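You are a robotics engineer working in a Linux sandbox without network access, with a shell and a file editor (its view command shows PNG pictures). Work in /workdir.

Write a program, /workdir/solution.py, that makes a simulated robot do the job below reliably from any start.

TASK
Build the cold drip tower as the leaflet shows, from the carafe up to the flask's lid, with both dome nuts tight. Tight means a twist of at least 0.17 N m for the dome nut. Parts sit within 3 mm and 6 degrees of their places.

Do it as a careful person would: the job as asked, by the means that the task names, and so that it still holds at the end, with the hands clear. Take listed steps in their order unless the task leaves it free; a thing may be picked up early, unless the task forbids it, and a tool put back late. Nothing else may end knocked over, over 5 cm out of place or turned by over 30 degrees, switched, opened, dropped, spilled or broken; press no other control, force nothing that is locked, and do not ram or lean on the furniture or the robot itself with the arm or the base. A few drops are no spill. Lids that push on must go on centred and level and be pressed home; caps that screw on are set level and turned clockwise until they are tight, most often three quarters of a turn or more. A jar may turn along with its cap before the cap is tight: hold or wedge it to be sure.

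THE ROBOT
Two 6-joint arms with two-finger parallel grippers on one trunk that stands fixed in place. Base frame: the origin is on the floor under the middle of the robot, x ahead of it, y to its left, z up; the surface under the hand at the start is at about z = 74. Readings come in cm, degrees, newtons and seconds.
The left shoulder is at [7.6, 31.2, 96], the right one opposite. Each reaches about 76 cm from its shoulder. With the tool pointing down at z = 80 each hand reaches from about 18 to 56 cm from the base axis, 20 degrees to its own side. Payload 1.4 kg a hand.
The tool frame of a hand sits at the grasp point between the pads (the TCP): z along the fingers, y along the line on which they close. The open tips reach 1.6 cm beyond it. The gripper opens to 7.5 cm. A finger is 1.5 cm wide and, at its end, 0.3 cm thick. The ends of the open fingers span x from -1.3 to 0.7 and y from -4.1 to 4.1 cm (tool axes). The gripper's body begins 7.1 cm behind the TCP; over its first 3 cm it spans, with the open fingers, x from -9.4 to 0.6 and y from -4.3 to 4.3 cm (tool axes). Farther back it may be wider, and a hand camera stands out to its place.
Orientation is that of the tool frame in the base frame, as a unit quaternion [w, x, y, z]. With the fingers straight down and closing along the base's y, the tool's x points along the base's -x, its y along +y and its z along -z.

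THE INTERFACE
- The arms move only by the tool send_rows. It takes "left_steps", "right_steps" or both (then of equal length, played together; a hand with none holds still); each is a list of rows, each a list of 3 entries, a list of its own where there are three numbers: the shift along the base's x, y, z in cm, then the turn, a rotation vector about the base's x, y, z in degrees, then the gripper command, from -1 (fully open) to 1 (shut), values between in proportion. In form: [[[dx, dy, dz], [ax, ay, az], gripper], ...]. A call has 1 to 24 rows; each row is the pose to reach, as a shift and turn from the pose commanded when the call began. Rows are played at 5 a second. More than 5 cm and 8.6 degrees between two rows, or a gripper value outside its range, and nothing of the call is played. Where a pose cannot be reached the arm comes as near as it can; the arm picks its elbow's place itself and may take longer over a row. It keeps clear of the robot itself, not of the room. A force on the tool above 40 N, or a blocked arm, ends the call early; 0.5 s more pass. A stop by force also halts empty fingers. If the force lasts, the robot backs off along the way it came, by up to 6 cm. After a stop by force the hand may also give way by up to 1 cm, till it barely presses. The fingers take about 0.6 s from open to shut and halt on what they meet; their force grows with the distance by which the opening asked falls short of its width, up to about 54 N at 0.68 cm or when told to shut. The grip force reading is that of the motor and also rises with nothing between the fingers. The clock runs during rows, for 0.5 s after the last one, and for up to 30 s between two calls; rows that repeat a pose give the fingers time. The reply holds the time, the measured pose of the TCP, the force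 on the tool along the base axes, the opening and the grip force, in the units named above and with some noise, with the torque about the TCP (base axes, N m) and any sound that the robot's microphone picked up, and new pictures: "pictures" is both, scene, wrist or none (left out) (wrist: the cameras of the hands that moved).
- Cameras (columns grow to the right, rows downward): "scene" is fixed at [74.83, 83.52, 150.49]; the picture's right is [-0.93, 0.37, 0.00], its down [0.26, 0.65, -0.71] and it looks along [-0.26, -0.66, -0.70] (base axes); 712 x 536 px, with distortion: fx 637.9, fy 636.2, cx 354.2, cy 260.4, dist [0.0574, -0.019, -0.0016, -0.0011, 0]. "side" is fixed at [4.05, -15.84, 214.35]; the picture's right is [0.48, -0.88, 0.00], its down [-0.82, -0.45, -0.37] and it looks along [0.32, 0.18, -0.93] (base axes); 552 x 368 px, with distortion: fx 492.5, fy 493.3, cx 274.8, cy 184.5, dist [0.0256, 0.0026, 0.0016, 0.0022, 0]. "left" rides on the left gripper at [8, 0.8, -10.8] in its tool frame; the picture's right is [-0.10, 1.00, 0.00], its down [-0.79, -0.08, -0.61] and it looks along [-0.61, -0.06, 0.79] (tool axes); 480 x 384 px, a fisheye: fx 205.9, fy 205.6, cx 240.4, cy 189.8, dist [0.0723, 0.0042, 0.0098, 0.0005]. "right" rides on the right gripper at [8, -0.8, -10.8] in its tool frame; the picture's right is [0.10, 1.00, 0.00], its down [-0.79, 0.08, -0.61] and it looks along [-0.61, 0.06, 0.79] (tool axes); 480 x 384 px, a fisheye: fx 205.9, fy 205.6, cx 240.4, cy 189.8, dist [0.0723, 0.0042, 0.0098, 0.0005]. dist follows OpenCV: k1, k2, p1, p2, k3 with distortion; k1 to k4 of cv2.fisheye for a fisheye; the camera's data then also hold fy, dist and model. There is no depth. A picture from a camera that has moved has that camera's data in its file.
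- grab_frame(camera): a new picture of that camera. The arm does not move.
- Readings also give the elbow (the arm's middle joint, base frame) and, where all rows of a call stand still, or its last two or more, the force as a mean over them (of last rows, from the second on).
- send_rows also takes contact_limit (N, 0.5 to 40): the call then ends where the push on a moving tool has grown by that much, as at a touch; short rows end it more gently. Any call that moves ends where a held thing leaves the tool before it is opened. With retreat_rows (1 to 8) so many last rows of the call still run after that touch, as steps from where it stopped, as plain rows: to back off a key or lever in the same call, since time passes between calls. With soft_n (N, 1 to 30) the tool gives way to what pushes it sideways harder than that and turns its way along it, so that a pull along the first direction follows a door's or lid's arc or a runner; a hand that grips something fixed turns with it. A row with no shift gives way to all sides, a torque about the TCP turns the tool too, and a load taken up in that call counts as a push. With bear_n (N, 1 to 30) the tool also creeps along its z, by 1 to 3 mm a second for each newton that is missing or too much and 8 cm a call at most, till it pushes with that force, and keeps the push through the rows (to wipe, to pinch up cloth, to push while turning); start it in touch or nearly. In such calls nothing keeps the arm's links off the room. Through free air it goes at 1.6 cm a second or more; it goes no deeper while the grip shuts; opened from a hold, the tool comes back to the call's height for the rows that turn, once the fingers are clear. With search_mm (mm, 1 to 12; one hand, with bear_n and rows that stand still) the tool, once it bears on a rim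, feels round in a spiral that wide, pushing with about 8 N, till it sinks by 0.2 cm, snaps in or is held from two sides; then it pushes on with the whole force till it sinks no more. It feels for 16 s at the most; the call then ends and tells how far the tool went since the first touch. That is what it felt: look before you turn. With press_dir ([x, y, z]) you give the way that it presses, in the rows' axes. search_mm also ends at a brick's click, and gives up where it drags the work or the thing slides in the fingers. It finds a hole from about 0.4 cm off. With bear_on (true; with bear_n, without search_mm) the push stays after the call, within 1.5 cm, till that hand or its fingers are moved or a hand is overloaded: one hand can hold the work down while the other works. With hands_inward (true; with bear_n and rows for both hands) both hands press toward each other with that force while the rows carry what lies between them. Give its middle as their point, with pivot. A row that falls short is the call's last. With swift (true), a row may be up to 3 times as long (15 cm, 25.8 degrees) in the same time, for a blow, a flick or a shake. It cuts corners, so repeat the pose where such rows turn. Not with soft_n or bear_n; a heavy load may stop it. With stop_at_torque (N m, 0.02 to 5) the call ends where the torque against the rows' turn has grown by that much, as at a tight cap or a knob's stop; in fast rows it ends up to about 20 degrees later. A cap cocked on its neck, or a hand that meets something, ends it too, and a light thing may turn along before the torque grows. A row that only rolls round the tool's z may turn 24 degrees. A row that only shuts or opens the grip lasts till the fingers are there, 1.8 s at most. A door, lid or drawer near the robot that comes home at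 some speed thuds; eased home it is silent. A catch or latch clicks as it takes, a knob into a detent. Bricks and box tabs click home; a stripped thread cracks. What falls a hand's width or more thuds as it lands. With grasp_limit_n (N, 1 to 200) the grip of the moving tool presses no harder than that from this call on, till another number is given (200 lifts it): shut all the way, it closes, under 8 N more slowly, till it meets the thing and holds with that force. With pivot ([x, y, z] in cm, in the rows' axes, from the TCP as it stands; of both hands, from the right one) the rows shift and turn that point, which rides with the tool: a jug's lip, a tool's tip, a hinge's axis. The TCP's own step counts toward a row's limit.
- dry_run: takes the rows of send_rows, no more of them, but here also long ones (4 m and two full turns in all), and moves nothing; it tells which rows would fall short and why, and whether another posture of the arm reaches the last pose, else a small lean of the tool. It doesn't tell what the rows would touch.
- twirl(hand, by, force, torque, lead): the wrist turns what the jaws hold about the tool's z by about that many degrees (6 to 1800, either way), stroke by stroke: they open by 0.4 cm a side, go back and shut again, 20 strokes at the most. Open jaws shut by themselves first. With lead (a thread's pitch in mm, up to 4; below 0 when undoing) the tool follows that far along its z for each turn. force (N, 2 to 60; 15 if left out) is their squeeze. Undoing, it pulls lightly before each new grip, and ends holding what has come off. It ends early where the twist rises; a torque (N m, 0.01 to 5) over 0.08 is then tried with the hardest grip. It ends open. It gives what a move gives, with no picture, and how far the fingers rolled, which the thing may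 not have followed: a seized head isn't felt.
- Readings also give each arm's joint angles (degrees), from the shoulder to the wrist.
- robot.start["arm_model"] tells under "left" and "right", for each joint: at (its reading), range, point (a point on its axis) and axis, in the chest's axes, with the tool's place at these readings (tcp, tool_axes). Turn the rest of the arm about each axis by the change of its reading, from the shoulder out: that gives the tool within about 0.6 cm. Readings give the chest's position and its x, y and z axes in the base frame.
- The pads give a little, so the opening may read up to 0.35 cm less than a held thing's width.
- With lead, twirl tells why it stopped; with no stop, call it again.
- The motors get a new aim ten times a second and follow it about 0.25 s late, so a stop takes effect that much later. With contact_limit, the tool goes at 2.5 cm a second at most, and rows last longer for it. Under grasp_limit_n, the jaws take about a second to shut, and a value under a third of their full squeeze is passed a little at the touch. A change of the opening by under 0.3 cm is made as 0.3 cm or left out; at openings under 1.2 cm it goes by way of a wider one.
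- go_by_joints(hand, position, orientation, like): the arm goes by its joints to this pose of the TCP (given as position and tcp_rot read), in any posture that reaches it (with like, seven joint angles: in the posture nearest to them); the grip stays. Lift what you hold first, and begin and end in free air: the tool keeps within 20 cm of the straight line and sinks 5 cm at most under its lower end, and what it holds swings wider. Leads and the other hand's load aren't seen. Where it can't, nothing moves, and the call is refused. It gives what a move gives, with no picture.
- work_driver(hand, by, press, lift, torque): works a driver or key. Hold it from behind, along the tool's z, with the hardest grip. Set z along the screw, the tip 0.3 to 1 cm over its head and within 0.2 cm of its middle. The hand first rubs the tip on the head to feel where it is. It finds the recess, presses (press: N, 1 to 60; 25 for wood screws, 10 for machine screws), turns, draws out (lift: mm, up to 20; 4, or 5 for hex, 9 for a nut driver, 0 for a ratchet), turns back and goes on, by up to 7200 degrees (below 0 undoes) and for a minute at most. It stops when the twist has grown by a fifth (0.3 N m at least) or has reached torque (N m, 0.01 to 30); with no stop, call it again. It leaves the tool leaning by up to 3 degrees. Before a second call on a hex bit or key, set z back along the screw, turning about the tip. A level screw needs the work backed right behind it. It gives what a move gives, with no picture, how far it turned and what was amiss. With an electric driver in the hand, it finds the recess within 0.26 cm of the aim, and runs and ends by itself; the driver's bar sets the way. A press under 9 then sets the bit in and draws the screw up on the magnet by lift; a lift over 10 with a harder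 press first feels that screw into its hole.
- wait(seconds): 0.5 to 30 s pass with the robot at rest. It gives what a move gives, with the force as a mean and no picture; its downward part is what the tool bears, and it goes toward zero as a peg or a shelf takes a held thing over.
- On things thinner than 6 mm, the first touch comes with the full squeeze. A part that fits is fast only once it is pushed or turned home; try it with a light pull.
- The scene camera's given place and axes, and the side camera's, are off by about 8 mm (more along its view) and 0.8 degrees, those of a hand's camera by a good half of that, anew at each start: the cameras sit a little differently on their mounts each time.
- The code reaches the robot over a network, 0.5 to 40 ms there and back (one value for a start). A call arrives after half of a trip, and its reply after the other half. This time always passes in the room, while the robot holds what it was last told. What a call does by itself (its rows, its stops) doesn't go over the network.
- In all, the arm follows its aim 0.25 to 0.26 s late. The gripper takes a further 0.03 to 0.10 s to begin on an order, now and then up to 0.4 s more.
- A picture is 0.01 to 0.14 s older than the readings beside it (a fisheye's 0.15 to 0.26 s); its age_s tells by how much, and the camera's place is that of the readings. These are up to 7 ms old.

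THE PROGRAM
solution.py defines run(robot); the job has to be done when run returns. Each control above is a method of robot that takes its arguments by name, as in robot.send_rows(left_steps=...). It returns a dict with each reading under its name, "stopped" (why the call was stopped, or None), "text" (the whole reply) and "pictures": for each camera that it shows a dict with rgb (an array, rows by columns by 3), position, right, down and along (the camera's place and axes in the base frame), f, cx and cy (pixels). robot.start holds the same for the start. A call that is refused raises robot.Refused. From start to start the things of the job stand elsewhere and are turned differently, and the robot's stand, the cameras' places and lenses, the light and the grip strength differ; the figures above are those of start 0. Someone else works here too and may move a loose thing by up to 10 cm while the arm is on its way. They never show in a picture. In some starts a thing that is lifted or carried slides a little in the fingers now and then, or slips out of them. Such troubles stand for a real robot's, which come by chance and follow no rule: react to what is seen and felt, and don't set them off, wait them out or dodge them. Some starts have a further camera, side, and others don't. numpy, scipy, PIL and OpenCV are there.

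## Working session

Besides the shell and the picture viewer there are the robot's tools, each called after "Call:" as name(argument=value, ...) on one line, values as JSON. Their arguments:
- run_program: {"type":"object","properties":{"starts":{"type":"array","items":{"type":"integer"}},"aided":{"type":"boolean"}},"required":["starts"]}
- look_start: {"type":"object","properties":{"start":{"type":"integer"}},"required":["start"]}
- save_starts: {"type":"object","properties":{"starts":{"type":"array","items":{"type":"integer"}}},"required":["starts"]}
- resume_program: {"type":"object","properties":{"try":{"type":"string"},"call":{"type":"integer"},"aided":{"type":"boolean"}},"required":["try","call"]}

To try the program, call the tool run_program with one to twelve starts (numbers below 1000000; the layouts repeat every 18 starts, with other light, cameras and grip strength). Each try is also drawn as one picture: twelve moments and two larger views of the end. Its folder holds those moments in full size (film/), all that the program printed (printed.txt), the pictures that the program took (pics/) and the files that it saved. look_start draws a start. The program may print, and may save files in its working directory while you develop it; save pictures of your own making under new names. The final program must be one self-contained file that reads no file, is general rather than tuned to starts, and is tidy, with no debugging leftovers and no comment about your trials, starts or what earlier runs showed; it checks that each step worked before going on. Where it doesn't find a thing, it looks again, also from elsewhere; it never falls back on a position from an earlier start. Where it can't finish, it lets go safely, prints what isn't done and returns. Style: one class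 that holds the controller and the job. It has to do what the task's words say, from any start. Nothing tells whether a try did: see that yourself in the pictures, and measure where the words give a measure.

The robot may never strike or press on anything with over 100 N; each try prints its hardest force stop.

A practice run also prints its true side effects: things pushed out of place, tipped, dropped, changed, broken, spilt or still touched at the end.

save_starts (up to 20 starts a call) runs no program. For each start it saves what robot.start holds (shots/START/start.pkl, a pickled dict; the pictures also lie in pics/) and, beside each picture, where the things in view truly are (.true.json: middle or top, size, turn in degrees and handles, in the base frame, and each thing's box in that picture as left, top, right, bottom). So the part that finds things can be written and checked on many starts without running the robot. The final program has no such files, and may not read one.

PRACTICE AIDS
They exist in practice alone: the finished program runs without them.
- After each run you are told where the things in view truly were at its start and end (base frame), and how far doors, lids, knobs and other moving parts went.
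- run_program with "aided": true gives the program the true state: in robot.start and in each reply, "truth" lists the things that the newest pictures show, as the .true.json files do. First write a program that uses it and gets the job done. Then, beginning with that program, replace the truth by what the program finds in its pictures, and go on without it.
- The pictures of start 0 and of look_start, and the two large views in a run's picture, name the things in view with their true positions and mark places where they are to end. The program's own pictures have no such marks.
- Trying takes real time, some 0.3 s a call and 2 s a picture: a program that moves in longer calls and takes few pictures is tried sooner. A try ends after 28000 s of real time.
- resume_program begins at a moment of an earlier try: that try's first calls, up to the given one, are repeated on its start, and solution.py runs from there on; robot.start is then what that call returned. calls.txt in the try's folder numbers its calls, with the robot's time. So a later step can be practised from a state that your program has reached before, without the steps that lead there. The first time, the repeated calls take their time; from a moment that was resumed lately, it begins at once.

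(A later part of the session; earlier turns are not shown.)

```bash
cd /workdir; sed -n 271,510p dev/plan.py
```

```text
    return [up] if how is SHELF_END else [up, backed(up, min(thing.shape.radius, 3) + 2.5)]


def pick_stations(thing, how, grasp):
    above = standoff(thing, grasp)
    return [(grasp, how.width)] * how.inside + [(T, how.opened) for T in (grasp, (grasp + above) / 2, above, raised(grasp, 4.5))]


def seat_stations(thing, how, T, step):
    way_down = [hovering(step, T, height) for height in np.linspace(step.entry + 2, step.short, 2 + int(step.entry / 2))]
    way_off = way_down[-1:] + leaving(thing, how, way_down[-1])
    return [(A, how.released) for A in way_off[:1]] + [(A, how.width) for A in way_down] + [(A, how.released) for A in way_off[1:]]


def best_pose(side, candidates, stations_of, scene):
    """The most comfortable of these tool poses, with a liking for those that point away from the shoulder."""
    best = -9.0, None
    aside = [abs(wrap(azimuth_of(T) - heading(T[:3, 3] - SHOULDERS[side]))) / 90 + abs(T[2, 1]) for T in candidates]
    for k in np.argsort(aside):
        if aside[k] < 1.2 and 3 - aside[k] > best[0]:
            score = ease(side, stations_of(candidates[k]), scene)
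            score -= aside[k] * np.clip(score - 1, 0.1, 1)
            best = max(best, (score, candidates[k]), key=lambda pair: pair[0])
    return best


def seat_pose(side, thing, how, grip, step, scene):
    """The best pose of the tool that puts a thing, which it holds at this grip, in its place."""
    candidates = [place_of(step) @ spin @ inverse(grip) for spin in (SPINS if thing.shape.round else SPINS[::24])]
    return best_pose(side, candidates, lambda T: seat_stations(thing, how, T, step), scene)


def grasps_on(thing, hows, sides, scene):
    """The ways in which these hands can take a thing where it lies, the best first."""
    options = []
    for how, side in itertools.product(hows, sides):
        across = max(abs(heading(thing.T[:3, 3] - SHOULDERS[side])) - 40, 0) / 50
        for (rank, tilt), (level, height) in itertools.product(enumerate(how.tilts), enumerate(how.heights)):
            grasps = [thing.T @ spin @ grasp_frame(how, height, tilt) for spin in (SPINS[::24] if how is SHELF_END else SPINS)]
            for choice in [grasps] if thing.shape.round else [[T] for T in grasps]:
                picking, T = best_pose(side, choice, lambda T: pick_stations(thing, how, T), scene)
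                if picking > 0:
                    options.append(Record(thing=thing, how=how, side=side, grasp=inverse(thing.T) @ T,
                                          picking=min(picking, trust(how, height, tilt)), dislike=0.1 * rank + 0.4 * level + across))
    return sorted(options, key=lambda option: option.dislike - min(option.picking, 2))


def plan_transfer(options, step, scene):
    """The one of these grasps that best suits both the thing where it lies and its place."""
    best = Record(score=-9.0, worst=-9.0)
    for option in options:
        if min(option.picking, 2) - option.dislike > best.score:
            seating, _ = seat_pose(option.side, option.thing, option.how, inverse(option.grasp), step, scene)
            worst = min(option.picking, seating)
            score = min(worst, 2) + 0.1 * max(option.picking, seating) - 0.3 - option.dislike * np.clip(worst, 0.2, 1)
            if score > best.score:
                best = Record(score=score, worst=worst, aside=None, **vars(option))
    return best


def on_table(corners, trays):
    """Whether these points lie over the table for certain: no nearer than the trays, and no farther out."""
    known = np.vstack([apply(tray.T, tray.shape.outer.corners) for tray in trays])
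    return (corners[:, :2] > known[:, :2].min(0)).all() and corners[:, 1].max() < known[:, 1].max()


def spots_for(thing, others, trays, vacated):
    """Free places where a part can stand for a while, the handiest first."""
    if thing.name in ('valve', 'flask'):
        return [home for name, home in vacated if name == thing.name]
    if thing.name == 'shelf':
        spots = [tray_frame(trays[1]) @ pose(yaw(90 + angle), [x, 0, RIB_TOP]) for x in RIB_PAIRS for angle in (0, 12, -12, 24, -24)]
    else:
        spots = [home for name, home in vacated if name not in ('valve', 'flask', 'shelf')]
        for cell in table_cells((26, -24), (64, 44), 3):
            corners = thing.shape.outer.corners + cell
            if on_table(corners - [2, 0, 0], trays) and min(beyond(tray, corners).min() for tray in trays) > 1:
                spots.append(pose(None, cell))
    points = balls_of(others)[:, :3]
    gaps = [beyond(body(thing.name, T), points).min() for T in spots]
    costs = [norm((T[:2, 3] - [42, 0]) * [1, 0.3]) - 2 * min(gap, 6) - 5 * (T[2, 3] > TABLE + 0.2) for T, gap in zip(spots, gaps)]
    return [spots[k] for k in np.argsort(costs, kind='stable') if gaps[k] > 1.5]


def steps_aside(name, spots):
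    return [step_aside(name, spot, lean) for lean in ((0, 12, -8, 24) if name == 'shelf' else (0,)) for spot in spots[:150]]


def plan_relay(options, spots, sides, step, scene):
    """The grasp and the spot by which a part gets to where it can be taken for its step."""
    best, tries = Record(worst=0.0, aside=None), 0
    for aside in steps_aside(step.name, spots):
        first = plan_transfer(options[:12], aside, scene)
        if first.worst > best.worst + 0.1:
            onward = grasps_on(body(step.name, aside.support.T), [HANDLING[step.name]], sides, scene)
            worst, tries = min(first.worst, plan_transfer(onward, step, scene).worst), tries + 1
            best = max(best, Record(**{**vars(first), 'worst': worst, 'aside': aside}), key=lambda plan: plan.worst)
        if best.worst > 1 or tries == 12:
            break
    return best


def turning_pose(place, azimuth, tilt):
    return pose(yaw(azimuth), place[:3, 3]) @ grasp_frame(HANDLING['nut'], HANDLING['nut'].heights[0], tilt)


def widest_stroke(side, place, scene):
    """The tilt at which the hand can swing farthest round a nut, and the azimuths at which that swing begins and ends."""
    bearing, strokes = heading(place[:3, 3] - SHOULDERS[side]), [Record(tilt=36, first=0, last=0, span=0)]
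    for tilt, bias in itertools.product((36, 44, 52, 28), (0, 30, -30)):
        def free(azimuth):
            return ease(side, [(raised(turning_pose(place, azimuth, tilt), h), HANDLING['nut'].opened) for h in (0.3, 0.9)], scene) > 1.3

        ends = [list(itertools.takewhile(free, bearing + np.arange(bias, sign * 71, sign * 5))) for sign in (1, -1)]
        strokes += [Record(tilt=tilt, first=ends[0][-1], last=ends[1][-1], span=int(ends[0][-1] - ends[1][-1]))] if ends[0] else []
    return max(strokes, key=lambda stroke: stroke.span)


def pressing_pose(side, point, gap, force, scene):
    """The best pose of the tool in which its fingertips can bear down on a point with this force, and its comfort."""
    def comfort(T):
        free = ease(side, [(T, gap), (raised(T, 2.5), gap)], scene)
        joints = free > 0 and posture(side, leaning_on(side, T, -force * UP))
        return min(free, joints.margin / (2 * MARGIN_NEEDED), 1.5) if joints else -9.0

    bearing = heading(point - SHOULDERS[side])
    T = max((fingertips_at(point, bearing + swerve, tilt) for tilt in range(24, 56, 5) for swerve in (0, 15, -15)), key=comfort)
    return comfort(T), T


def sides_for(step, scene):
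    """The hands that can finish a step once they have the part."""
    if step.name != 'nut':
        return SIDES
    spans = {side: widest_stroke(side, place_of(step), scene).span for side in SIDES}
    return [side for side in SIDES if spans[side] >= 0.75 * max(spans.values())]


# ---------------------------------------------------------------- where the tower is built


def site_comfort(site, parts, scene_of, to_beat=-9.0):
    """How comfortable the worst step of the leaflet is with the base at this site."""
    tower, worst = [body('base', site)], 1.5
    while len(tower) <= len(LEAFLET) and worst > to_beat:
        step = next_step(tower)
        thing = min((part for part in parts if part.name == step.name), key=lambda part: norm(part.T[:3, 3] - SHOULDERS['right']))
        parts = [part for part in parts if part is not thing]
        scene, place, how = scene_of(balls_of(tower + parts)), place_of(step), HANDLING[thing.name]
        side, best = nearer_side(thing.T[:3, 3]), -9.0
        if thing.name == 'nut':
            span, side = max((widest_stroke(side, place, scene).span, side) for side in SIDES)
            worst = min(worst, span / 100)
        if thing.name == 'seal':
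            worst = min(worst, pressing_pose(side, place[:3, 3] + thing.shape.height * UP, 3.0, HARDEST_PRESS, scene)[0])
        for (rank, tilt), spin in itertools.product(enumerate(how.tilts), SPINS[:1] if thing.shape.round else SPINS[:24:3]):
            most = min(worst, 1.5 - 0.15 * rank, trust(how, how.heights[0], tilt))
            if best < most:
                grip = inverse(spin @ grasp_frame(how, how.heights[0], tilt))
                best = max(best, min(seat_pose(side, thing, how, grip, step, scene)[0], most))
        if best > to_beat and beyond(tower[0], apply(thing.T, thing.shape.outer.corners)).min() < 8:
            direct = plan_transfer(grasps_on(thing, [how], SIDES, scene), step, scene).worst + 0.2
            relays = grasps_on(thing, makeshifts(thing.name), SIDES, scene) if direct < best else []
            best = min(best, max([direct] + [0.8 * min(option.picking, 1) for option in relays]))
        worst = min(worst, best)
        tower.append(body(thing.name, place))
    return worst


def sites_for(base, parts, trays):
    """Distinct places for the base that keep clear of the other things all the way there, the handiest first."""
    loose = balls_of(parts)[:, :3]
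    points, sites, given = np.vstack([loose, ridges_of(trays)[:, :3]]), [], []
    for cell, angle in itertools.product(table_cells((35, -6), (50, 15), 0.75), range(-90, 90, 10)):
        rotation = wrap(angle - heading(base.T[:3, 0]), 180)
        site = pose(yaw(rotation) @ base.T[:3, :3], cell)
        gap = on_table(apply(site, base.shape.outer.corners) + [0.8, 0, 0], trays) and beyond(body('base', site), points).min()
        if gap > 1.2:
            reach = max(norm((cell - SHOULDERS['right'])[:2]) - 48.5, 0)
            cost = np.hypot(cell[0] - 41 + 3 * abs(site[0, 0]), (cell[1] - 2) / 1.5) + reach + abs(rotation) / 20 - min(gap, 5)
            sites.append((cost, site))
    for _, site in sorted(sites, key=lambda pair: pair[0]):
        if all(pose_distance(site, T) > 1.4 for T in given):
            given.append(site)
            if all(beyond(body('base', T), loose).min() > 1.0 for T in steps_between(base.T, site, 3, 10)):
                yield site


def rod_pose(side, site, hold):
    """The tool's pose on a rod of the base at this site."""
    foot = apply(site, [hold.rod * ROD_SPAN, 0, 0])
    return pose(yaw(heading(foot - SHOULDERS[side]) + hold.swerve), foot) @ pose(tool_axes(0, hold.tilt), [0.4, 0, hold.height])


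def plan_slide(base, site, scene):
    """How both hands can hold the rods to slide the base to this site, or None."""
    sites = [base.T, twisted(base.T, twist_between(base.T, site) / 2), site]

    def comfort(side, hold, other=None):
        worst = 3.0
        for k, T in enumerate(sites):
            tool, balls = rod_pose(side, T, hold), [scene.balls, balls_of([body('base', T)])]
            balls += [arm_balls(OTHER[side], rod_pose(OTHER[side], T, other), ROD_OPENING)] if other else []
            stations = [(tool, ROD_OPENING)] + [(backed(tool, 4), ROD_OPENING)] * (k != 1)
            worst = min(worst, ease(side, stations, Record(**{**vars(scene), 'balls': np.vstack(balls)})))
            joints = worst > 0 and posture(side, leaning_on(side, raised(tool, 1), BASE_LIFT * UP))
            if not joints:
                return -9.0
            worst = min(worst, joints.margin / MARGIN_NEEDED)
        return worst - hold.height / 25 - abs(hold.swerve) / 100

    best = 0.0, None
    for rod in (1, -1):
        options = {}
        for side, sign in OUTWARD.items():
            holds = [Record(rod=rod * sign, height=height, tilt=tilt, swerve=swerve)
                     for height, tilt, swerve in itertools.product((11, 17, 22), (56, 64, 72, 80), (0, 20, -20, 40, -40))]
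            options[side] = sorted(((comfort(side, hold), hold) for hold in holds), key=lambda pair: -pair[0])[:12]
        for (a, left), (b, right) in itertools.product(*options.values()):
            if min(a, b) > best[0]:
                score = min(comfort('left', left, right), comfort('right', right, left))
                best = max(best, (score, dict(left=left, right=right)), key=lambda pair: pair[0])
    return best[1]


def choose_site(base, parts, trays, scene_of):
    """A better site for the base and the holds that take it there, or None if it is best left where it stands."""
    comfort, choice = site_comfort(base.T, parts, scene_of), None
    for site in itertools.islice(sites_for(base, parts, trays), 40 * (comfort < 0.75)):
        to_beat = max(comfort + 0.1, 0)
        better = site_comfort(site, parts, scene_of, to_beat)
        holds = better > to_beat and plan_slide(base, site, scene_of(balls_of(parts)))
        if holds:
            comfort, choice = better, (site, holds)
        if comfort > 0.95:
            break
    return choice
```

```bash
cd /workdir; sed -n 1,340p dev/job.py
```

```text
from geo import *
from arm import *
from shapes import *
from vision import *
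from plan import *

# ---------------------------------------------------------------- the job

SAG = 0.2
SLIDE_LEAD = np.array([2, 2, 0, 0, 0, 9])
NUT_TORQUE = 0.17

# Each arm's errors: six joint offsets, a constant twist, and a twist that wanders as the arm moves.
ARM_ERRORS = {'left': slice(0, 18), 'right': slice(18, 36)}
WANDER = np.array([0.14, 0.14, 0.14, 0.45, 0.45, 0.45])
ARM_SPREAD = np.concatenate([[0.5, 0.4, 0.4, 2.2, 1.6, 2.8], [0.25, 0.35, 0.45, 0.7, 0.7, 0.7], WANDER])
CLEAR_SHARE, SURE_SHARE, FOUND_SHARE, ABSENT_SHARE, FIND_QUALITY = 0.8, 0.66, 0.55, 0.42, 0.58
SLIP = np.diag([0.4, 0.4, 0.4, 6, 6, 4]) ** 2

# The loose parts; those that look alike are told apart together.
KIT = (['shelf', 'shelf'], ['spacer', 'spacer'], ['valve'], ['flask', 'beaker', 'carafe'], ['dish', 'collar', 'filter'],
       ['seal'], ['lid'], ['nut', 'nut'])

# Where both hands look from at first: ahead, aside, turned outward, leaned.
LOOKOUTS = ((33, 23, -12, 22), (26, 26, -5, 10), (36, 28, 10, 30), (38, 18, -20, 35))

# Where a hand waits: ahead, aside, up, turned outward, leaned.
RESTS = ((32, 28, 104, 10, 25), (29, 42, 104, 25, 25), (36, 36, 116, 10, 48))


def spread_of(across, height, lean, spin=0.0):
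    return np.diag(np.array([across, across, height, lean, lean, spin]) ** 2)


def both_ways(R):
    return np.kron(np.eye(2), R)


class TowerBuilder:
    """Builds the cold drip tower. A Kalman filter over the arms' errors and the things' poses joins all that the hand
    cameras see; every move is planned round the things as the filter has them."""

    def __init__(self, robot):
        self.robot = robot
        self.reply = robot.start
        self.random = np.random.default_rng(1)
        self.command = {side: self.reading(side) for side in SIDES}
        self.fingers = {side: -1.0 for side in SIDES}
        self.errors = np.zeros(36)
        self.P = np.diag(np.tile(ARM_SPREAD, 2) ** 2)
        self.mount = {}
        self.cast = {side: np.zeros(2) for side in SIDES}
        self.things, self.trays, self.tower, self.vacated = [], [], [], []
        self.room, self.ridges = ROBOT, ridges_of([])

    # ------------------------------------------------------------ what is where

    def reading(self, side):
        w, x, y, z = self.reply[side + '_tcp_rot']
        return pose(Rotation.from_quat([x, y, z, w]).as_matrix(), self.reply[side + '_position'])

    def gap(self, side):
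        return float(np.clip(self.reply[side + '_finger_gap'], 0, OPEN))

    def arm_rate(self, side, T):
        """How the filter's errors twist the true tool away from a reading T."""
        H = np.zeros((6, len(self.P)))
        H[:, ARM_ERRORS[side]] = error_rates(side, T)
        return H

    def tool(self, side):
        T = self.reading(side)
        return twisted(T, self.arm_rate(side, T)[:, :36] @ self.errors)

    def aim(self, side, goal):
        """The reading at which the tool is truly at the goal."""
        T = goal
        for _ in range(2):
            T = twisted(goal, -self.arm_rate(side, T)[:, :36] @ self.errors)
        return T

    def tool_rate(self, side, point):
        T = self.reading(side)
        return lever(point - T[:3, 3]) @ self.arm_rate(side, T)

    def thing_rate(self, thing):
        H = np.zeros((6, len(self.P)))
        H[:, thing.slot] = np.eye(6)
        if thing.holder:
            H = both_ways(self.tool(thing.holder)[:3, :3]) @ H + self.tool_rate(thing.holder, thing.T[:3, 3])
        return H

    def held(self, side):
        return next((thing for thing in self.things if thing.holder == side), None)

    def follow_hands(self):
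        for thing in self.things:
            if thing.holder:
                thing.T = self.tool(thing.holder) @ thing.grip

    def admit(self, thing, spread):
        size = len(self.P)
        thing.slot = slice(size, size + 6)
        self.P = np.pad(self.P, (0, 6))
        self.P[thing.slot, thing.slot] = spread
        (self.trays if thing.name == 'tray' else self.things).append(thing)

    def loosen(self, thing, spread):
        """Allows for a thing having moved by itself."""
        R = both_ways(self.tool(thing.holder)[:3, :3].T if thing.holder else np.eye(3))
        self.P[thing.slot, thing.slot] += R @ spread @ R.T

    def loosen_tower(self, across, spin):
        H = np.zeros((len(self.P), 6))
        for thing in self.tower:
            H[thing.slot] = lever(thing.T[:3, 3] - self.tower[0].T[:3, 3])
        self.P += H @ spread_of(across, 0, 0, spin) @ H.T

    def hand_over(self, thing, side):
        """From now on the thing rides with this hand, or with none."""
        H = self.thing_rate(thing)
        if side:
            H = both_ways(self.tool(side)[:3, :3].T) @ (H - self.tool_rate(side, thing.T[:3, 3]))
        F = np.eye(len(self.P))
        F[thing.slot] = H
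        self.P = F @ self.P @ F.T
        thing.holder, thing.grip = side, inverse(self.tool(side)) @ thing.T if side else None

    def correct(self, H, information, evidence):
        PH = self.P @ H.T
        gain = PH @ np.linalg.inv(np.eye(len(H)) + information @ H @ PH)
        change = gain @ evidence
        self.P -= gain @ information @ PH.T
        self.P = (self.P + self.P.T) / 2
        self.errors += change[:36]
        for thing in self.things + self.trays:
            if thing.holder:
                thing.grip = twisted(thing.grip, change[thing.slot])
            else:
                thing.T = twisted(thing.T, change[thing.slot])
        self.follow_hands()

    def constrain(self, H, miss, spread):
        """Takes in that the twists H should make up for this miss, give or take the spread."""
        information = np.diag(np.asarray(spread, float) ** -2)
        self.correct(H, information, information @ miss)

    def wander(self, side, before):
        twist = twist_between(before, self.reading(side))
        if norm(twist[:3]) + norm(twist[3:]) / 3 < 0.03:
            return
        keep = np.exp(-norm(twist[:3]) / 20 - norm(twist[3:]) / 60) * np.repeat([0.9, 0.97], 3)
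        index = np.arange(ARM_ERRORS[side].stop - 6, ARM_ERRORS[side].stop)
        self.errors[index] *= keep
        self.P[index] *= keep[:, None]
        self.P[:, index] *= keep
        self.P[index, index] += WANDER ** 2 * (1 - keep ** 2)

    # ------------------------------------------------------------ looking

    def view(self, side):
        picture = self.robot.grab_frame(camera=side)['pictures'][side]
        self.mount.setdefault(side, inverse(self.reading(side)) @ camera_pose(picture))
        view = make_view(picture, self.tool(side) @ self.mount[side], self.cast[side])
        view.side = side
        return view

    def hand(self, side):
        return Record(T=self.tool(side), shape=hand_shape(side, round(self.gap(side), 1)))

    def blockers(self, thing):
        return [other for other in self.things if other is not thing] + [self.hand(side) for side in SIDES]

    def squash(self, thing):
        """The rubber seal gets narrower between the fingers."""
        if thing.name != 'seal' or not thing.holder:
            return np.eye(4)
        across = thing.grip[1, :3]
        return pose(np.eye(3) - max(1 - (self.gap(thing.holder) + 0.1) / HANDLING['seal'].width, 0) * np.outer(across, across))

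    def slipped(self, view, thing, window):
        """The best fit of a held thing that may have slid down in the fingers and tipped about the line on which they close."""
        tool = self.tool(thing.holder)
        poses = [raised(about(apply(tool, FINGERTIP), angle * tool[:3, 1]) @ thing.T, -drop)
                 for angle, drop in itertools.product((0, 12, -12, 24, -24, -36), (0, 0.5, 1.0))]
        poses += [thing.T @ pose(yaw(angle)) for angle in (-24, -16, -8, 8, 16, 24) if thing.how.inside]
        fits = [fit_thing(view, body(thing.name, T), window, self.blockers(thing), self.squash(thing)) for T in poses]
        return max(filter(None, fits), key=lambda fit: fit.share * fit.count / (fit.count + 5), default=None)

    def sight(self, view, thing, window=None, absent=ABSENT_SHARE):
        """Fits a thing to a picture and takes in the result. True if it is there, False if not, None if out of sight."""
        if any(within(thing, other) for other in self.things):
            return None
        H = self.thing_rate(thing) - self.tool_rate(view.side, thing.T[:3, 3])
        expected = H @ self.P @ H.T
        leeway = spread_of(0.12, 0.1, 5 / thing.shape.size, 0 if thing.shape.round else 5 / thing.shape.size)
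        result = fit_thing(view, thing, expected + leeway if window is None else window, self.blockers(thing), self.squash(thing))
        if thing.holder == view.side and result and result.share < CLEAR_SHARE:
            other = self.slipped(view, thing, expected + SLIP / 3)
            if other and other.share > max(result.share + 0.12, SURE_SHARE) and other.count > 0.6 * result.count:
                thing.T, thing.grip = other.T, inverse(self.tool(view.side)) @ other.T
                self.loosen(thing, SLIP)
                H = self.thing_rate(thing) - self.tool_rate(view.side, thing.T[:3, 3])
                expected = H @ self.P @ H.T
                result = fit_thing(view, thing, leeway, self.blockers(thing), self.squash(thing))
        thing.share = result.share if result else 0.0
        if thing.share < FOUND_SHARE:
            return False if result and result.count > 30 and result.share < absent else None
        if thing.holder and result.share < SURE_SHARE and pose_distance(thing.T, result.T) > 0.8:
            return None
        ray = middle_of(thing) - view.eye[:3, 3]
        noise = spread_of(0.001 * norm(ray), 0.001 * norm(ray), 1.5 / thing.shape.size, 1.5 / thing.shape.size)
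        noise[:3, :3] += np.outer(ray, ray) * 0.004 ** 2
        soften = np.linalg.inv(np.eye(6) + result.information @ noise)
        information, evidence = soften @ result.information, soften @ result.evidence
        gains = [evidence @ S @ np.linalg.solve(np.eye(6) + information @ S, evidence) for S in (expected, expected + 9 * leeway)]
        if window is None and gains[1] - gains[0] > 20:
            if result.share < SURE_SHARE:
                return None
            self.loosen(thing, 4 * leeway)
        self.correct(H, information, evidence)
        view.eye = self.tool(view.side) @ self.mount[view.side]
        return True

    def look(self, side, *things, without=None):
        """Takes a picture, finds the camera's place from the things round it, and notes whether these things are seen."""
        view = self.view(side)

        def prominence(thing):
            ray = middle_of(thing) - view.eye[:3, 3]
            return min(thing.shape.size, 7) / max(norm(ray), 12) * (unit(ray) @ view.eye[:3, 2] > 0.45)

        landmarks = [t for t in self.things if not t.holder and not among(t, (*things, without)) and prominence(t) > 0.09]
        for thing in sorted(landmarks, key=prominence, reverse=True)[:4]:
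            seen = self.sight(view, thing)
            thing.doubted = thing.doubted if seen is None else not seen
        view.seen = [self.sight(view, thing) for thing in things]
        return view

    def missing(self, names):
        """Those of these names, each as often as it is listed, for which no thing is known."""
        known = [thing.name for thing in self.things]
        return [name for k, name in enumerate(names) if names[:k + 1].count(name) > known.count(name)]

    def standing(self, thing, rest):
        """Sets a thing down on what lies under it, and gives how well that fixes its pose."""
        inside = min([beyond(tray, thing.T[:3, 3]) for tray in self.trays] + [9.0])
        if thing.name == 'shelf':
            return spread_of(3, 0.8, 9, 10)
        level = pose(turn(swing(thing.T[:3, :3] @ rest[2, :3], UP)) @ thing.T[:3, :3], [*thing.T[:2, 3], TABLE + rest[2, 3]])
        if thing.shape.size > 15:
            thing.T = level
            return spread_of(3, 0.03, 0.1, 10)
        thing.T = level if inside < 0 else raised(level, -TRAY_FLOOR)
        return spread_of(3, 0.3, 4, 10) if abs(inside) < thing.shape.radius or rest[2, 2] < 0.9 else spread_of(3, 0.05, 0.4)

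    def find(self, view, names, centre, reach, rests_of=upright_rests):
        """Searches a picture, round a point of the table, for things of these names, and admits those that it shows."""
        blockers, options = self.blockers(None), {}
        mask = covered(view, blockers)
        for name in set(names):
            size, rests = SHAPES[name].size, rests_of(name)
            step = 0.55 if size < 8 else 1.0 if name != 'tray' else 1.5
            window = spread_of(0.8, 0.6, 8, 4) if name == 'shelf' else spread_of(0.6 * step, 0.2, 1.5, 4 * (len(rests) > 1))
            options[name] = [Record(quality=FIND_QUALITY, thing=None)]
            cells = table_cells(centre[:2] - reach, centre[:2] + reach, step)
            free = [depth_in(solid.planes, cells + UP) > 0 for solid in self.room]
            free += [beyond(thing, cells) > 0 for thing in self.things if not thing.holder and thing.shape.round and size < 8]
            for _, T, rest in scan(view, name, rests, cells[np.all(free, 0)], step, mask):
                result = fit_thing(view, body(name, T), window, blockers)
                if result is not None and result.share > ABSENT_SHARE:
                    result = fit_thing(view, body(name, result.T), window / 2, blockers)
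                if result is not None and result.count > 12 + size:
                    quality = result.share * (0.4 + 0.6 * result.tint) * result.count / (result.count + 2)
                    thing = body(name, result.T)
                    if not any(overlap(thing, other) for other in self.things):
                        options[name].append(Record(quality=quality, thing=thing, rest=rest, window=window / 4))
        choices = [choice for choice in itertools.product(*(options[name] for name in names))
                   if not any(a.thing and b.thing and overlap(a.thing, b.thing) for a, b in itertools.combinations(choice, 2))]
        for option in max(choices, key=lambda choice: sum(option.quality for option in choice)):
            if option.thing:
                self.admit(option.thing, self.standing(option.thing, option.rest))
                if not self.sight(view, option.thing, option.window):
                    self.forget(option.thing)
                option.thing.doubted = option.quality < SURE_SHARE and option.thing.shape.size < 15

    def take_stock(self, view, centre, reach):
        """Forgets the loose parts that a picture shows to have left their places, and searches it for all that are missing."""
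        for thing in [thing for thing in self.things if not thing.holder and not among(thing, self.tower)]:
            if norm(thing.T[:2, 3] - centre[:2]) < reach and self.sight(view, thing, absent=FOUND_SHARE) is False:
                self.forget(thing)
        for group in KIT:
            if self.missing(group):
                self.find(view, self.missing(group), centre, reach)

    def forget(self, thing):
        self.things, self.trays = ([other for other in kept if other is not thing] for kept in (self.things, self.trays))

    # ------------------------------------------------------------ moving

    def take(self, reply):
        before = {side: self.reading(side) for side in SIDES}
        self.reply = {**self.reply, **reply}
        for side in SIDES:
            self.wander(side, before[side])
        self.follow_hands()

    def lag(self, side):
        return twist_between(self.reading(side), self.command[side])

    def play(self, paths, **options):
        """Sends each hand along its commanded poses. Tells why it was cut short, if it was."""
        count = max(map(len, paths.values()))
        for first in range(0, count, 24):
            rows, lags = {}, {side: self.lag(side) for side in paths}
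            for side, path in paths.items():
                chunk = (path + path[-1:] * count)[first:min(first + 24, count)]
                twists = [twist_between(self.command[side], T).tolist() for T in chunk]
                rows[side + '_steps'] = [[twist[:3], twist[3:], self.fingers[side]] for twist in twists]
                self.command[side] = chunk[-1]
            reply = self.robot.send_rows(**rows, **options)
            self.take(reply)
            cut = reply['stopped'] or next((key for key in reply if 'out of reach' in key), None)
            if cut:
                for side in paths:
                    self.command[side] = twisted(self.reading(side), lags[side] * (not reply['stopped']))
                return cut
        return None

    def drive(self, paths, **options):
        cut = self.play(paths, **options)
        if cut:
            raise RuntimeError(cut)

    def glide(self, side, goals, strides):
        """Moves through true poses of the tool in straight legs, and comes to rest."""
        rows = eased_steps([self.command[side]] + [self.aim(side, T) for T in goals], strides)
        self.drive({side: rows + rows[-1:]})

    def approach(self, side, goal, lead=None, stride=0.8):
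```

```bash
cd /workdir; sed -n 341,680p dev/job.py
```

```text
        """Goes to a true pose nearby. The command keeps its present lead over the soft joints, or takes this one."""
        target = twisted(self.aim(side, goal), self.lag(side) if lead is None else lead)
        self.drive({side: steps_between(self.command[side], target, stride, 3) + [target]})

    def settle(self, side, goal, across, height):
        for _ in range(3):
            miss = twist_between(self.tool(side), goal)
            if norm(miss[:2]) > across or abs(miss[2]) > height or norm(miss[3:]) > 1.5:
                self.approach(side, goal)

    def wiggle(self, side, goal, lead, push, radius):
        """Bears down at a pose with this force and circles round it."""
        centre = twisted(self.aim(side, goal), lead + give(side, goal, -push * UP))
        swell = radius * np.array([0, 0.6, 1, 1, 1, 1, 1, 1, 0.8, 0.6, 0.3, 0, 0])
        self.drive({side: steps_between(self.command[side], centre, 0.5, 3)
                    + [shifted(centre, r * toward(70 * k)) for k, r in enumerate(swell)]})

    def set_fingers(self, side, gap, **options):
        self.fingers[side] = float(np.clip(1 - 2 * gap / OPEN, -1, 1))
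        self.play({side: [self.command[side]]}, **options)

    def scene(self, *balls):
        errors = {side: self.errors[ARM_ERRORS[side]] for side in SIDES}
        return Record(balls=np.vstack([self.ridges, *balls]), room=self.room, errors=errors)

    def obstacles(self, side, *ignored):
        """All that this hand must keep off; without a side, the arms are left out."""
        balls = balls_of([t for t in self.things if not among(t, ignored) and not (side and t.holder == side)])
        return self.scene(balls, *[arm_balls(other, self.tool(other), self.gap(other)) for other in SIDES if side and other != side])

    def go(self, side, goal, gap, needed, stop_outside=False):
        """Takes the hand, and what it holds, to a pose by a route with this much room, if there is one; an empty hand takes
        this gap on the way. Into and out of narrow places it goes straight and slowly; it may stop before the last of them."""
        scene, load = self.obstacles(side), self.held(side)
        gaps = {self.gap(side), self.gap(side) if gap is None else gap}

        def room_at(T, widths=gaps):
            found = [clearances(side, T, width, scene, load) for width in widths]
            return min(room.min() for room, _ in found), found[0][1]

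        start = self.tool(side)
        first, last = way_out(start, lambda T: room_at(T, [self.gap(side)]), needed), way_out(goal, room_at, needed)
        route = find_route(first, last, room_at, needed, self.random)
        if route is None:
            return False
        legs = [(T, 2.2 if needed < ROUTE_GAP else 3.6 if load else 4.8) for T in route]
        legs += [(goal, 2.2)] * (pose_distance(last, goal) > 0 and not stop_outside)
        if pose_distance(start, first) > 0 and gap is not None:
            self.glide(side, [first], 2.2)
        elif pose_distance(start, first) > 0:
            legs.insert(0, (first, 2.2))
        if gap is not None:
            self.fingers[side] = 1 - 2 * gap / OPEN
        self.glide(side, *zip(*legs))
        return True

    def travel(self, side, goal, gap=None, stop_outside=False):
        """Goes to a pose with right of way: where no roomy route leads there, the other hand withdraws."""
        if not self.go(side, goal, gap, ROUTE_GAP, stop_outside):
            self.rest(OTHER[side], self.scene(arm_balls(side, goal, OPEN), self.obstacles(OTHER[side]).balls))
            if not any(self.go(side, goal, gap, needed, stop_outside) for needed in (ROUTE_GAP, TIGHT_GAP)):
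                raise RuntimeError(f'the {side} hand finds no free way')

    def rest(self, side, scene):
        """Takes a hand back to its own side, well away from what is in the scene."""
        places = [pose(tool_axes(azimuth * OUTWARD[side], tilt), [x, y * OUTWARD[side], z]) for x, y, z, azimuth, tilt in RESTS]
        places.sort(key=lambda T: -min(clearances(side, T, self.gap(side), scene)[0].min(), 2 * ROUTE_GAP))
        if not any(self.go(side, T, None, needed) for T, needed in itertools.product(places[:2], (ROUTE_GAP, TIGHT_GAP))):
            raise RuntimeError(f'the {side} hand finds no way back')

    def clear_of(self, side, T, scene):
        gaps, margin = clearances(side, T, self.gap(side), scene)
        return gaps.min() > ROUTE_GAP and margin > 2 * MARGIN_NEEDED

    def make_way(self, side, poses):
        """Takes the other hand out of the way of these poses."""
        scene = self.scene(*[arm_balls(side, T, OPEN) for T in poses])
        if clearances(OTHER[side], self.tool(OTHER[side]), self.gap(OTHER[side]), scene)[0].min() < ROUTE_GAP:
            self.rest(OTHER[side], scene)

    def viewpoint(self, side, spot, swerve, dip, distance, aside=0):
        """The pose from which a camera sees a spot past its fingers, looking so far round from the arm's line and down."""
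        bearing = heading(spot - SHOULDERS[side]) + swerve
        axes = tool_axes(bearing + aside, 73 - 0.93 * dip)
        eye = spot - distance * unit(toward(bearing) - np.tan(np.radians(dip)) * UP)
        return pose(axes, eye - axes @ self.mount[side][:3, 3])

    def survey_from(self, side, spot, swerve, height=18, without=None):
        """Looks down on a part of the table from above all that may stand there unseen."""
        side = OTHER[side] if self.held(side) else side
        scene = self.obstacles(None)
        ways = itertools.product((0, 15, -15, 30, -30), (56, 48, 63, 40), (37, 43, 50, 57))
        for T in (self.viewpoint(side, spot, swerve + more, dip, distance) for more, dip, distance in ways):
            if T[2, 3] > TABLE + height and self.clear_of(side, T, scene):
                self.make_way(side, [T])
                self.travel(side, T, OPEN)
                return self.look(side, without=without)
        return None

    def search(self, spot, view=None):
        """Looks for the missing parts: round this spot first, then all over the table, and from more than one side."""
        if view:
            self.take_stock(view, spot, 16)
        spots = [spot] + [thing.T[:3, 3] for thing in self.trays + self.tower[:1]]
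        for swerve, spot in itertools.product((0, 35, -35), spots):
            if not self.missing(sum(KIT, [])):
                return
            view = self.survey_from(nearer_side(spot), np.append(spot[:2], TABLE), swerve)
            if view:
                self.take_stock(view, spot, 28)
        if self.missing(sum(KIT, [])):
            raise RuntimeError('cannot find: ' + ', '.join(self.missing(sum(KIT, []))))

    def watch(self, side, poses, spot, radius):
        """Posts the other hand where its camera sees a spot from the side, while this one works at these poses."""
        watcher, worker = OTHER[side], Record(T=poses[0], shape=hand_shape(side, round(self.gap(side), 1)))
        fixed = [thing for thing in self.things if not thing.holder]
        scene = self.scene(balls_of(fixed), *[arm_balls(side, T, OPEN) for T in poses + [self.tool(side)]])
        first = unit(spot - apply(poses[0], self.mount[side][:3, 3]))

        def merit(T):
            eye = apply(T, self.mount[watcher][:3, 3])
            ray = unit(spot - eye)
            return norm(np.cross(ray, first)) * 22 / max(norm(spot - eye), 22) * (0.7 + 0.3 * min(-ray[2] / 0.3, 1))

        def openness(T):
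            camera = T @ self.mount[watcher]
            across = unit(np.cross(spot - camera[:3, 3], UP))
            points = np.array([spot + radius * a * across + b * UP for a in (-1.1, 1.1) for b in (-0.5, 0.5, 1.5)])
            own = Record(T=T, shape=hand_shape(watcher, round(self.gap(watcher), 1)))
            framed = unit(points - camera[:3, 3]) @ camera[:3, 2] > 0.72
            return 0.2 + 0.8 * np.mean(framed & ~hidden(camera[:3, 3], points, fixed + [worker, own]))

        here = self.tool(watcher)
        posts = [(1.3 * merit(here) * openness(here), here) if self.clear_of(watcher, here, scene) else (0, None)]
        candidates = [self.viewpoint(watcher, spot, *how)
                      for how in itertools.product(range(-75, 76, 15), (8, 20, 32), (21, 25, 30, 36), (-25, 0, 25))]
        for value, T in sorted(((merit(T), T) for T in candidates), key=lambda pair: -pair[0]):
            if value > max(worth for worth, _ in posts) and self.clear_of(watcher, T, scene):
                posts.append((value * openness(T), T))
        for _, T in sorted(posts, key=lambda pair: -pair[0])[:3]:
            if T is here or T is not None and self.go(watcher, T, None, ROUTE_GAP):
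                return
        self.make_way(side, poses)

    # ------------------------------------------------------------ picking up

    def pick(self, plan):
        side, thing, how, grasp = plan.side, plan.thing, plan.how, plan.grasp
        self.make_way(side, [thing.T @ grasp, raised(thing.T @ grasp, 8)])
        self.travel(side, standoff(thing, thing.T @ grasp), how.opened)
        self.loosen(thing, spread_of(0.15, 0, 0, 0 if thing.shape.round else 1))
        thing.doubted = True
        if not self.look(side, thing).seen[0]:
            raise RuntimeError(f'the {thing.name} is not where it was')
        self.settle(side, standoff(thing, thing.T @ grasp), 0.3, 1.0)
        self.approach(side, 0.8 * thing.T @ grasp + 0.2 * standoff(thing, thing.T @ grasp), stride=1.2)
        if self.look(side, thing).seen[0] is False:
            raise RuntimeError(f'the {thing.name} has moved')
        self.settle(side, thing.T @ grasp, 0.15, 0.12)
        self.set_fingers(side, how.width + 1.5 if how.inside else 0, grasp_limit_n=how.squeeze)
        if how is HANDLING['shelf'] and self.gap(side) > DEEP_GAP:
            self.set_fingers(side, how.opened)
            self.approach(side, raised(self.tool(side), -0.35))
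            self.set_fingers(side, how.width + 1.5)
        self.drive({side: [self.command[side]] * 2})
        thing.how, thing.width, home = how, self.gap(side), thing.T
        if abs(thing.width - how.width) > (1.4 if thing.name == 'seal' else 0.8):
            self.set_fingers(side, how.opened)
            raise RuntimeError(f'the fingers missed the {thing.name}')
        self.hand_over(thing, side)
        self.loosen(thing, spread_of(0.2, 0.15, 2.5) if thing.shape.round else spread_of(0.3, 0.25, 5, 3))
        self.glide(side, [raised(self.tool(side), 4.5)], 1.5)
        if not self.look(side, thing).seen[0] or not self.holding(side):
            self.glide(side, [raised(self.tool(side), -4.3)], 1.5)
            self.let_go(side, thing)
            raise RuntimeError(f'the {thing.name} is not in the hand as it should be')
        thing.doubted = False
        if home[2, 3] < TABLE + 2 and lean_of(home) < 12:
            self.vacated.append((thing.name, home))

    def holding(self, side):
        """Whether the fingers still stand as they did on what they took."""
        thing = self.held(side)
        if thing.how.inside:
            return self.gap(side) < thing.how.width + 1.1
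        return abs(self.gap(side) - thing.width) < (1.0 if thing.name == 'seal' else 0.6)

    def spots(self, thing):
        return spots_for(thing, [other for other in self.things if other is not thing], self.trays, self.vacated)

    def plan_from_table(self, step):
        """The best way to take a part for this step: straight to its place, or else by way of a handier spot."""
        spare = [(thing, self.obstacles(None, thing)) for thing in self.things if thing.name == step.name and not among(thing, self.tower)]
        sides = sides_for(step, spare[0][1])
        plan = max((plan_transfer(grasps_on(thing, [HANDLING[step.name]], sides, scene), step, scene) for thing, scene in spare),
                   key=lambda plan: plan.score)
        for thing, scene in spare:
            if plan.worst < 0.7:
                relay = plan_relay(grasps_on(thing, makeshifts(step.name), SIDES, scene), self.spots(thing), sides, step, scene)
                plan = relay if relay.worst > max(plan.worst + 0.15, 0) else plan
        return plan

    def plan_from_hand(self, thing, step):
        """The same for a part that is held, as it now sits in the fingers."""
        side, scene = thing.holder, self.obstacles(None, thing)
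        sides, proper = sides_for(step, scene), thing.how is HANDLING[step.name]
        shaky = thing.name == 'shelf' and self.gap(side) > DEEP_GAP + 0.25
        option = Record(thing=thing, how=thing.how, side=side, grasp=inverse(thing.grip), picking=3.0, dislike=0.0)
        plan = plan_transfer([option] * (side in sides), step, scene)
        if shaky or plan.worst < (0.2 if proper else 0.7):
            relay = plan_relay([option], self.spots(thing), sides, step, scene)
            plan = relay if relay.worst > max(0 if shaky else plan.worst + 0.15, 0) else plan
        return plan

    def fetch(self, step):
        """Gets the part for a step into a hand that can finish the step, and gives it."""
        for _ in range(8):
            thing = self.held('left') or self.held('right')
            plan = self.plan_from_hand(thing, step) if thing else self.plan_from_table(step)
            if plan.worst <= 0:
                break
            if not thing:
                self.pick(plan)
            elif plan.aside:
                self.stand(thing, plan.aside)
            else:
                return thing
        for thing in self.things:
            thing.doubted |= thing.name == step.name and not among(thing, self.tower)
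        raise RuntimeError(f'no hand can take the {step.name} to its place')

    def bring(self, thing, step):
        """Carries a held part to above the place of a step. Gives the tool's poses from there down to the place and away."""
        side = thing.holder
        score, T = seat_pose(side, thing, thing.how, thing.grip, step, self.obstacles(None, thing))
        if score < 0:
            raise RuntimeError(f'the {thing.name} cannot be brought to its place')
        poses = [hovering(step, T, height) for height in (step.entry, step.entry + 3, 0)] + leaving(thing, thing.how, T)
        self.make_way(side, poses)
        self.travel(side, hovering(step, T, step.entry + 2), stop_outside=True)
        return poses

    def stand(self, thing, step):
        """Stands a held part on a free spot."""
        side = thing.holder
        self.bring(thing, step)
        for height in (3.5, 1.0, 0.4, -0.15):
            self.look(side, thing)
            self.check_grip(side, thing, step)
            self.approach(side, self.above(thing, step, height), stride=0.5 if height < 1 else 1.0)
        self.let_go(side, thing)
        thing.T = twisted(thing.T, self.misfit(thing, step.support.T))
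        self.loosen(thing, spread_of(0.5, 0.2, 3, 0 if thing.shape.round else 4))
        thing.doubted = not self.look(side, thing).seen[0]

    # ------------------------------------------------------------ putting in place

    def misfit(self, thing, place):
        """The twist, about the thing's origin, that takes it to a place."""
        twist = twist_between(thing.T, place)
        twist[3:] = swing(thing.T[:3, 2], place[:3, 2])
        if not thing.shape.round:
            twist[5] = wrap(heading(place[:3, 0]) - heading(thing.T[:3, 0]), 180)
        return twist

    def height(self, thing, step):
        return thing.T[2, 3] - place_of(step)[2, 3]

    def above(self, thing, step, height):
        """The tool's pose that has a held thing so high over its place."""
        return hovering(step, twisted(thing.T, self.misfit(thing, place_of(step))) @ inverse(thing.grip), height)

    def check_grip(self, side, thing, step):
        """Makes sure that a thing is still held, and in a way in which it can be put in its place."""
        if not self.holding(side):
            raise RuntimeError(f'the {thing.name} has left the fingers')
        stations = [(self.above(thing, step, height), self.gap(side)) for height in (step.entry + 1, step.short)]
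        if ease(side, stations, self.obstacles(None, thing)) < -0.3:
            raise RuntimeError(f'the {thing.name} has turned in the fingers')

    def inspect(self, side, thing, support):
        """Looks at a thing and its support with both cameras."""
        if thing.holder and not self.holding(side):
            raise RuntimeError(f'the {thing.name} has left the fingers')
        seen = list(zip(*(self.look(camera, support, thing).seen for camera in (side, OTHER[side]))))
        for one, results in zip((support, thing), seen):
            if False in results and True not in results:
                one.doubted = True
                raise RuntimeError(f'the {one.name} is not to be seen where it should be')

    def seat(self, side, thing, step):
        poses = self.bring(thing, step)
        self.watch(side, poses, place_of(step)[:3, 3] + step.entry * UP, thing.shape.radius if thing.shape.round else 7)
        self.loosen(thing, spread_of(0.15, 0.15, 2, 0 if thing.shape.round else 1.5))
        self.inspect(side, thing, step.support)
        for attempt in range(3):
            self.line_up(side, thing, step)
            lead = self.lag(side)
            if self.sink(side, thing, step, lead):
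                if thing.how.press:
                    self.press(side, self.tool(side), thing.how.press, lead)
                return self.approach(side, self.tool(side), lead)
        raise RuntimeError(f'the {thing.name} does not go in')

    def line_up(self, side, thing, step):
        """Comes down on the mouth of the seat in short legs, each of which makes up for what the cameras show."""
        if self.height(thing, step) < step.entry + 0.5:
            self.glide(side, [raised(self.tool(side), step.entry + 2 - self.height(thing, step))], 1.5)
        self.check_grip(side, thing, step)
        self.glide(side, [self.above(thing, step, step.entry + height) for height in (2.2, 1.5)], 2.2)
        self.inspect(side, thing, step.support)
        for height in (0.7, 0.5, 0.4, 0.35):
            self.check_grip(side, thing, step)
            self.approach(side, self.above(thing, step, step.entry + height))
            self.inspect(side, thing, step.support)
            miss = twist_between(thing.T, self.above(thing, step, step.entry + height) @ thing.grip)
            if norm(miss[:2]) < 0.1 and norm(miss[3:]) < 1.5 and height - miss[2] < 0.9:
                break

    def sink(self, side, thing, step, lead):
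        """Lets a thing down into its seat. False if it sticks on the way."""
        height, stalls = self.height(thing, step), 0
        while stalls < 3:
            if stalls:
                self.wiggle(side, self.above(thing, step, height), lead, 1.5 + 1.5 * stalls, 0.1 + 0.15 * stalls)
            else:
                goal = max(step.entry - 0.7 if height > step.entry - 0.3 else height - 4, step.short - 0.7, -0.3)
                self.approach(side, self.above(thing, step, goal), lead, 0.5)
            self.loosen(thing, spread_of(0.08, 0.1, 1.5))
            self.inspect(side, thing, step.support)
            before, height = height, self.height(thing, step)
            if height < step.short + 0.15 or stalls and height < step.short + np.clip(0.4 * (step.entry - step.short), 0.25, 0.6):
                return True
            stalls = 0 if before - height > 0.3 else stalls + 1
        return False

    def press(self, side, T, force, lead):
        """Bears down at a true pose with this force, or with what the joints' range allows, and eases off again."""
        ramp = [twisted(leaning_on(side, self.aim(side, T), -newtons * UP), lead * [1, 1, 0, 1, 1, 1])
```

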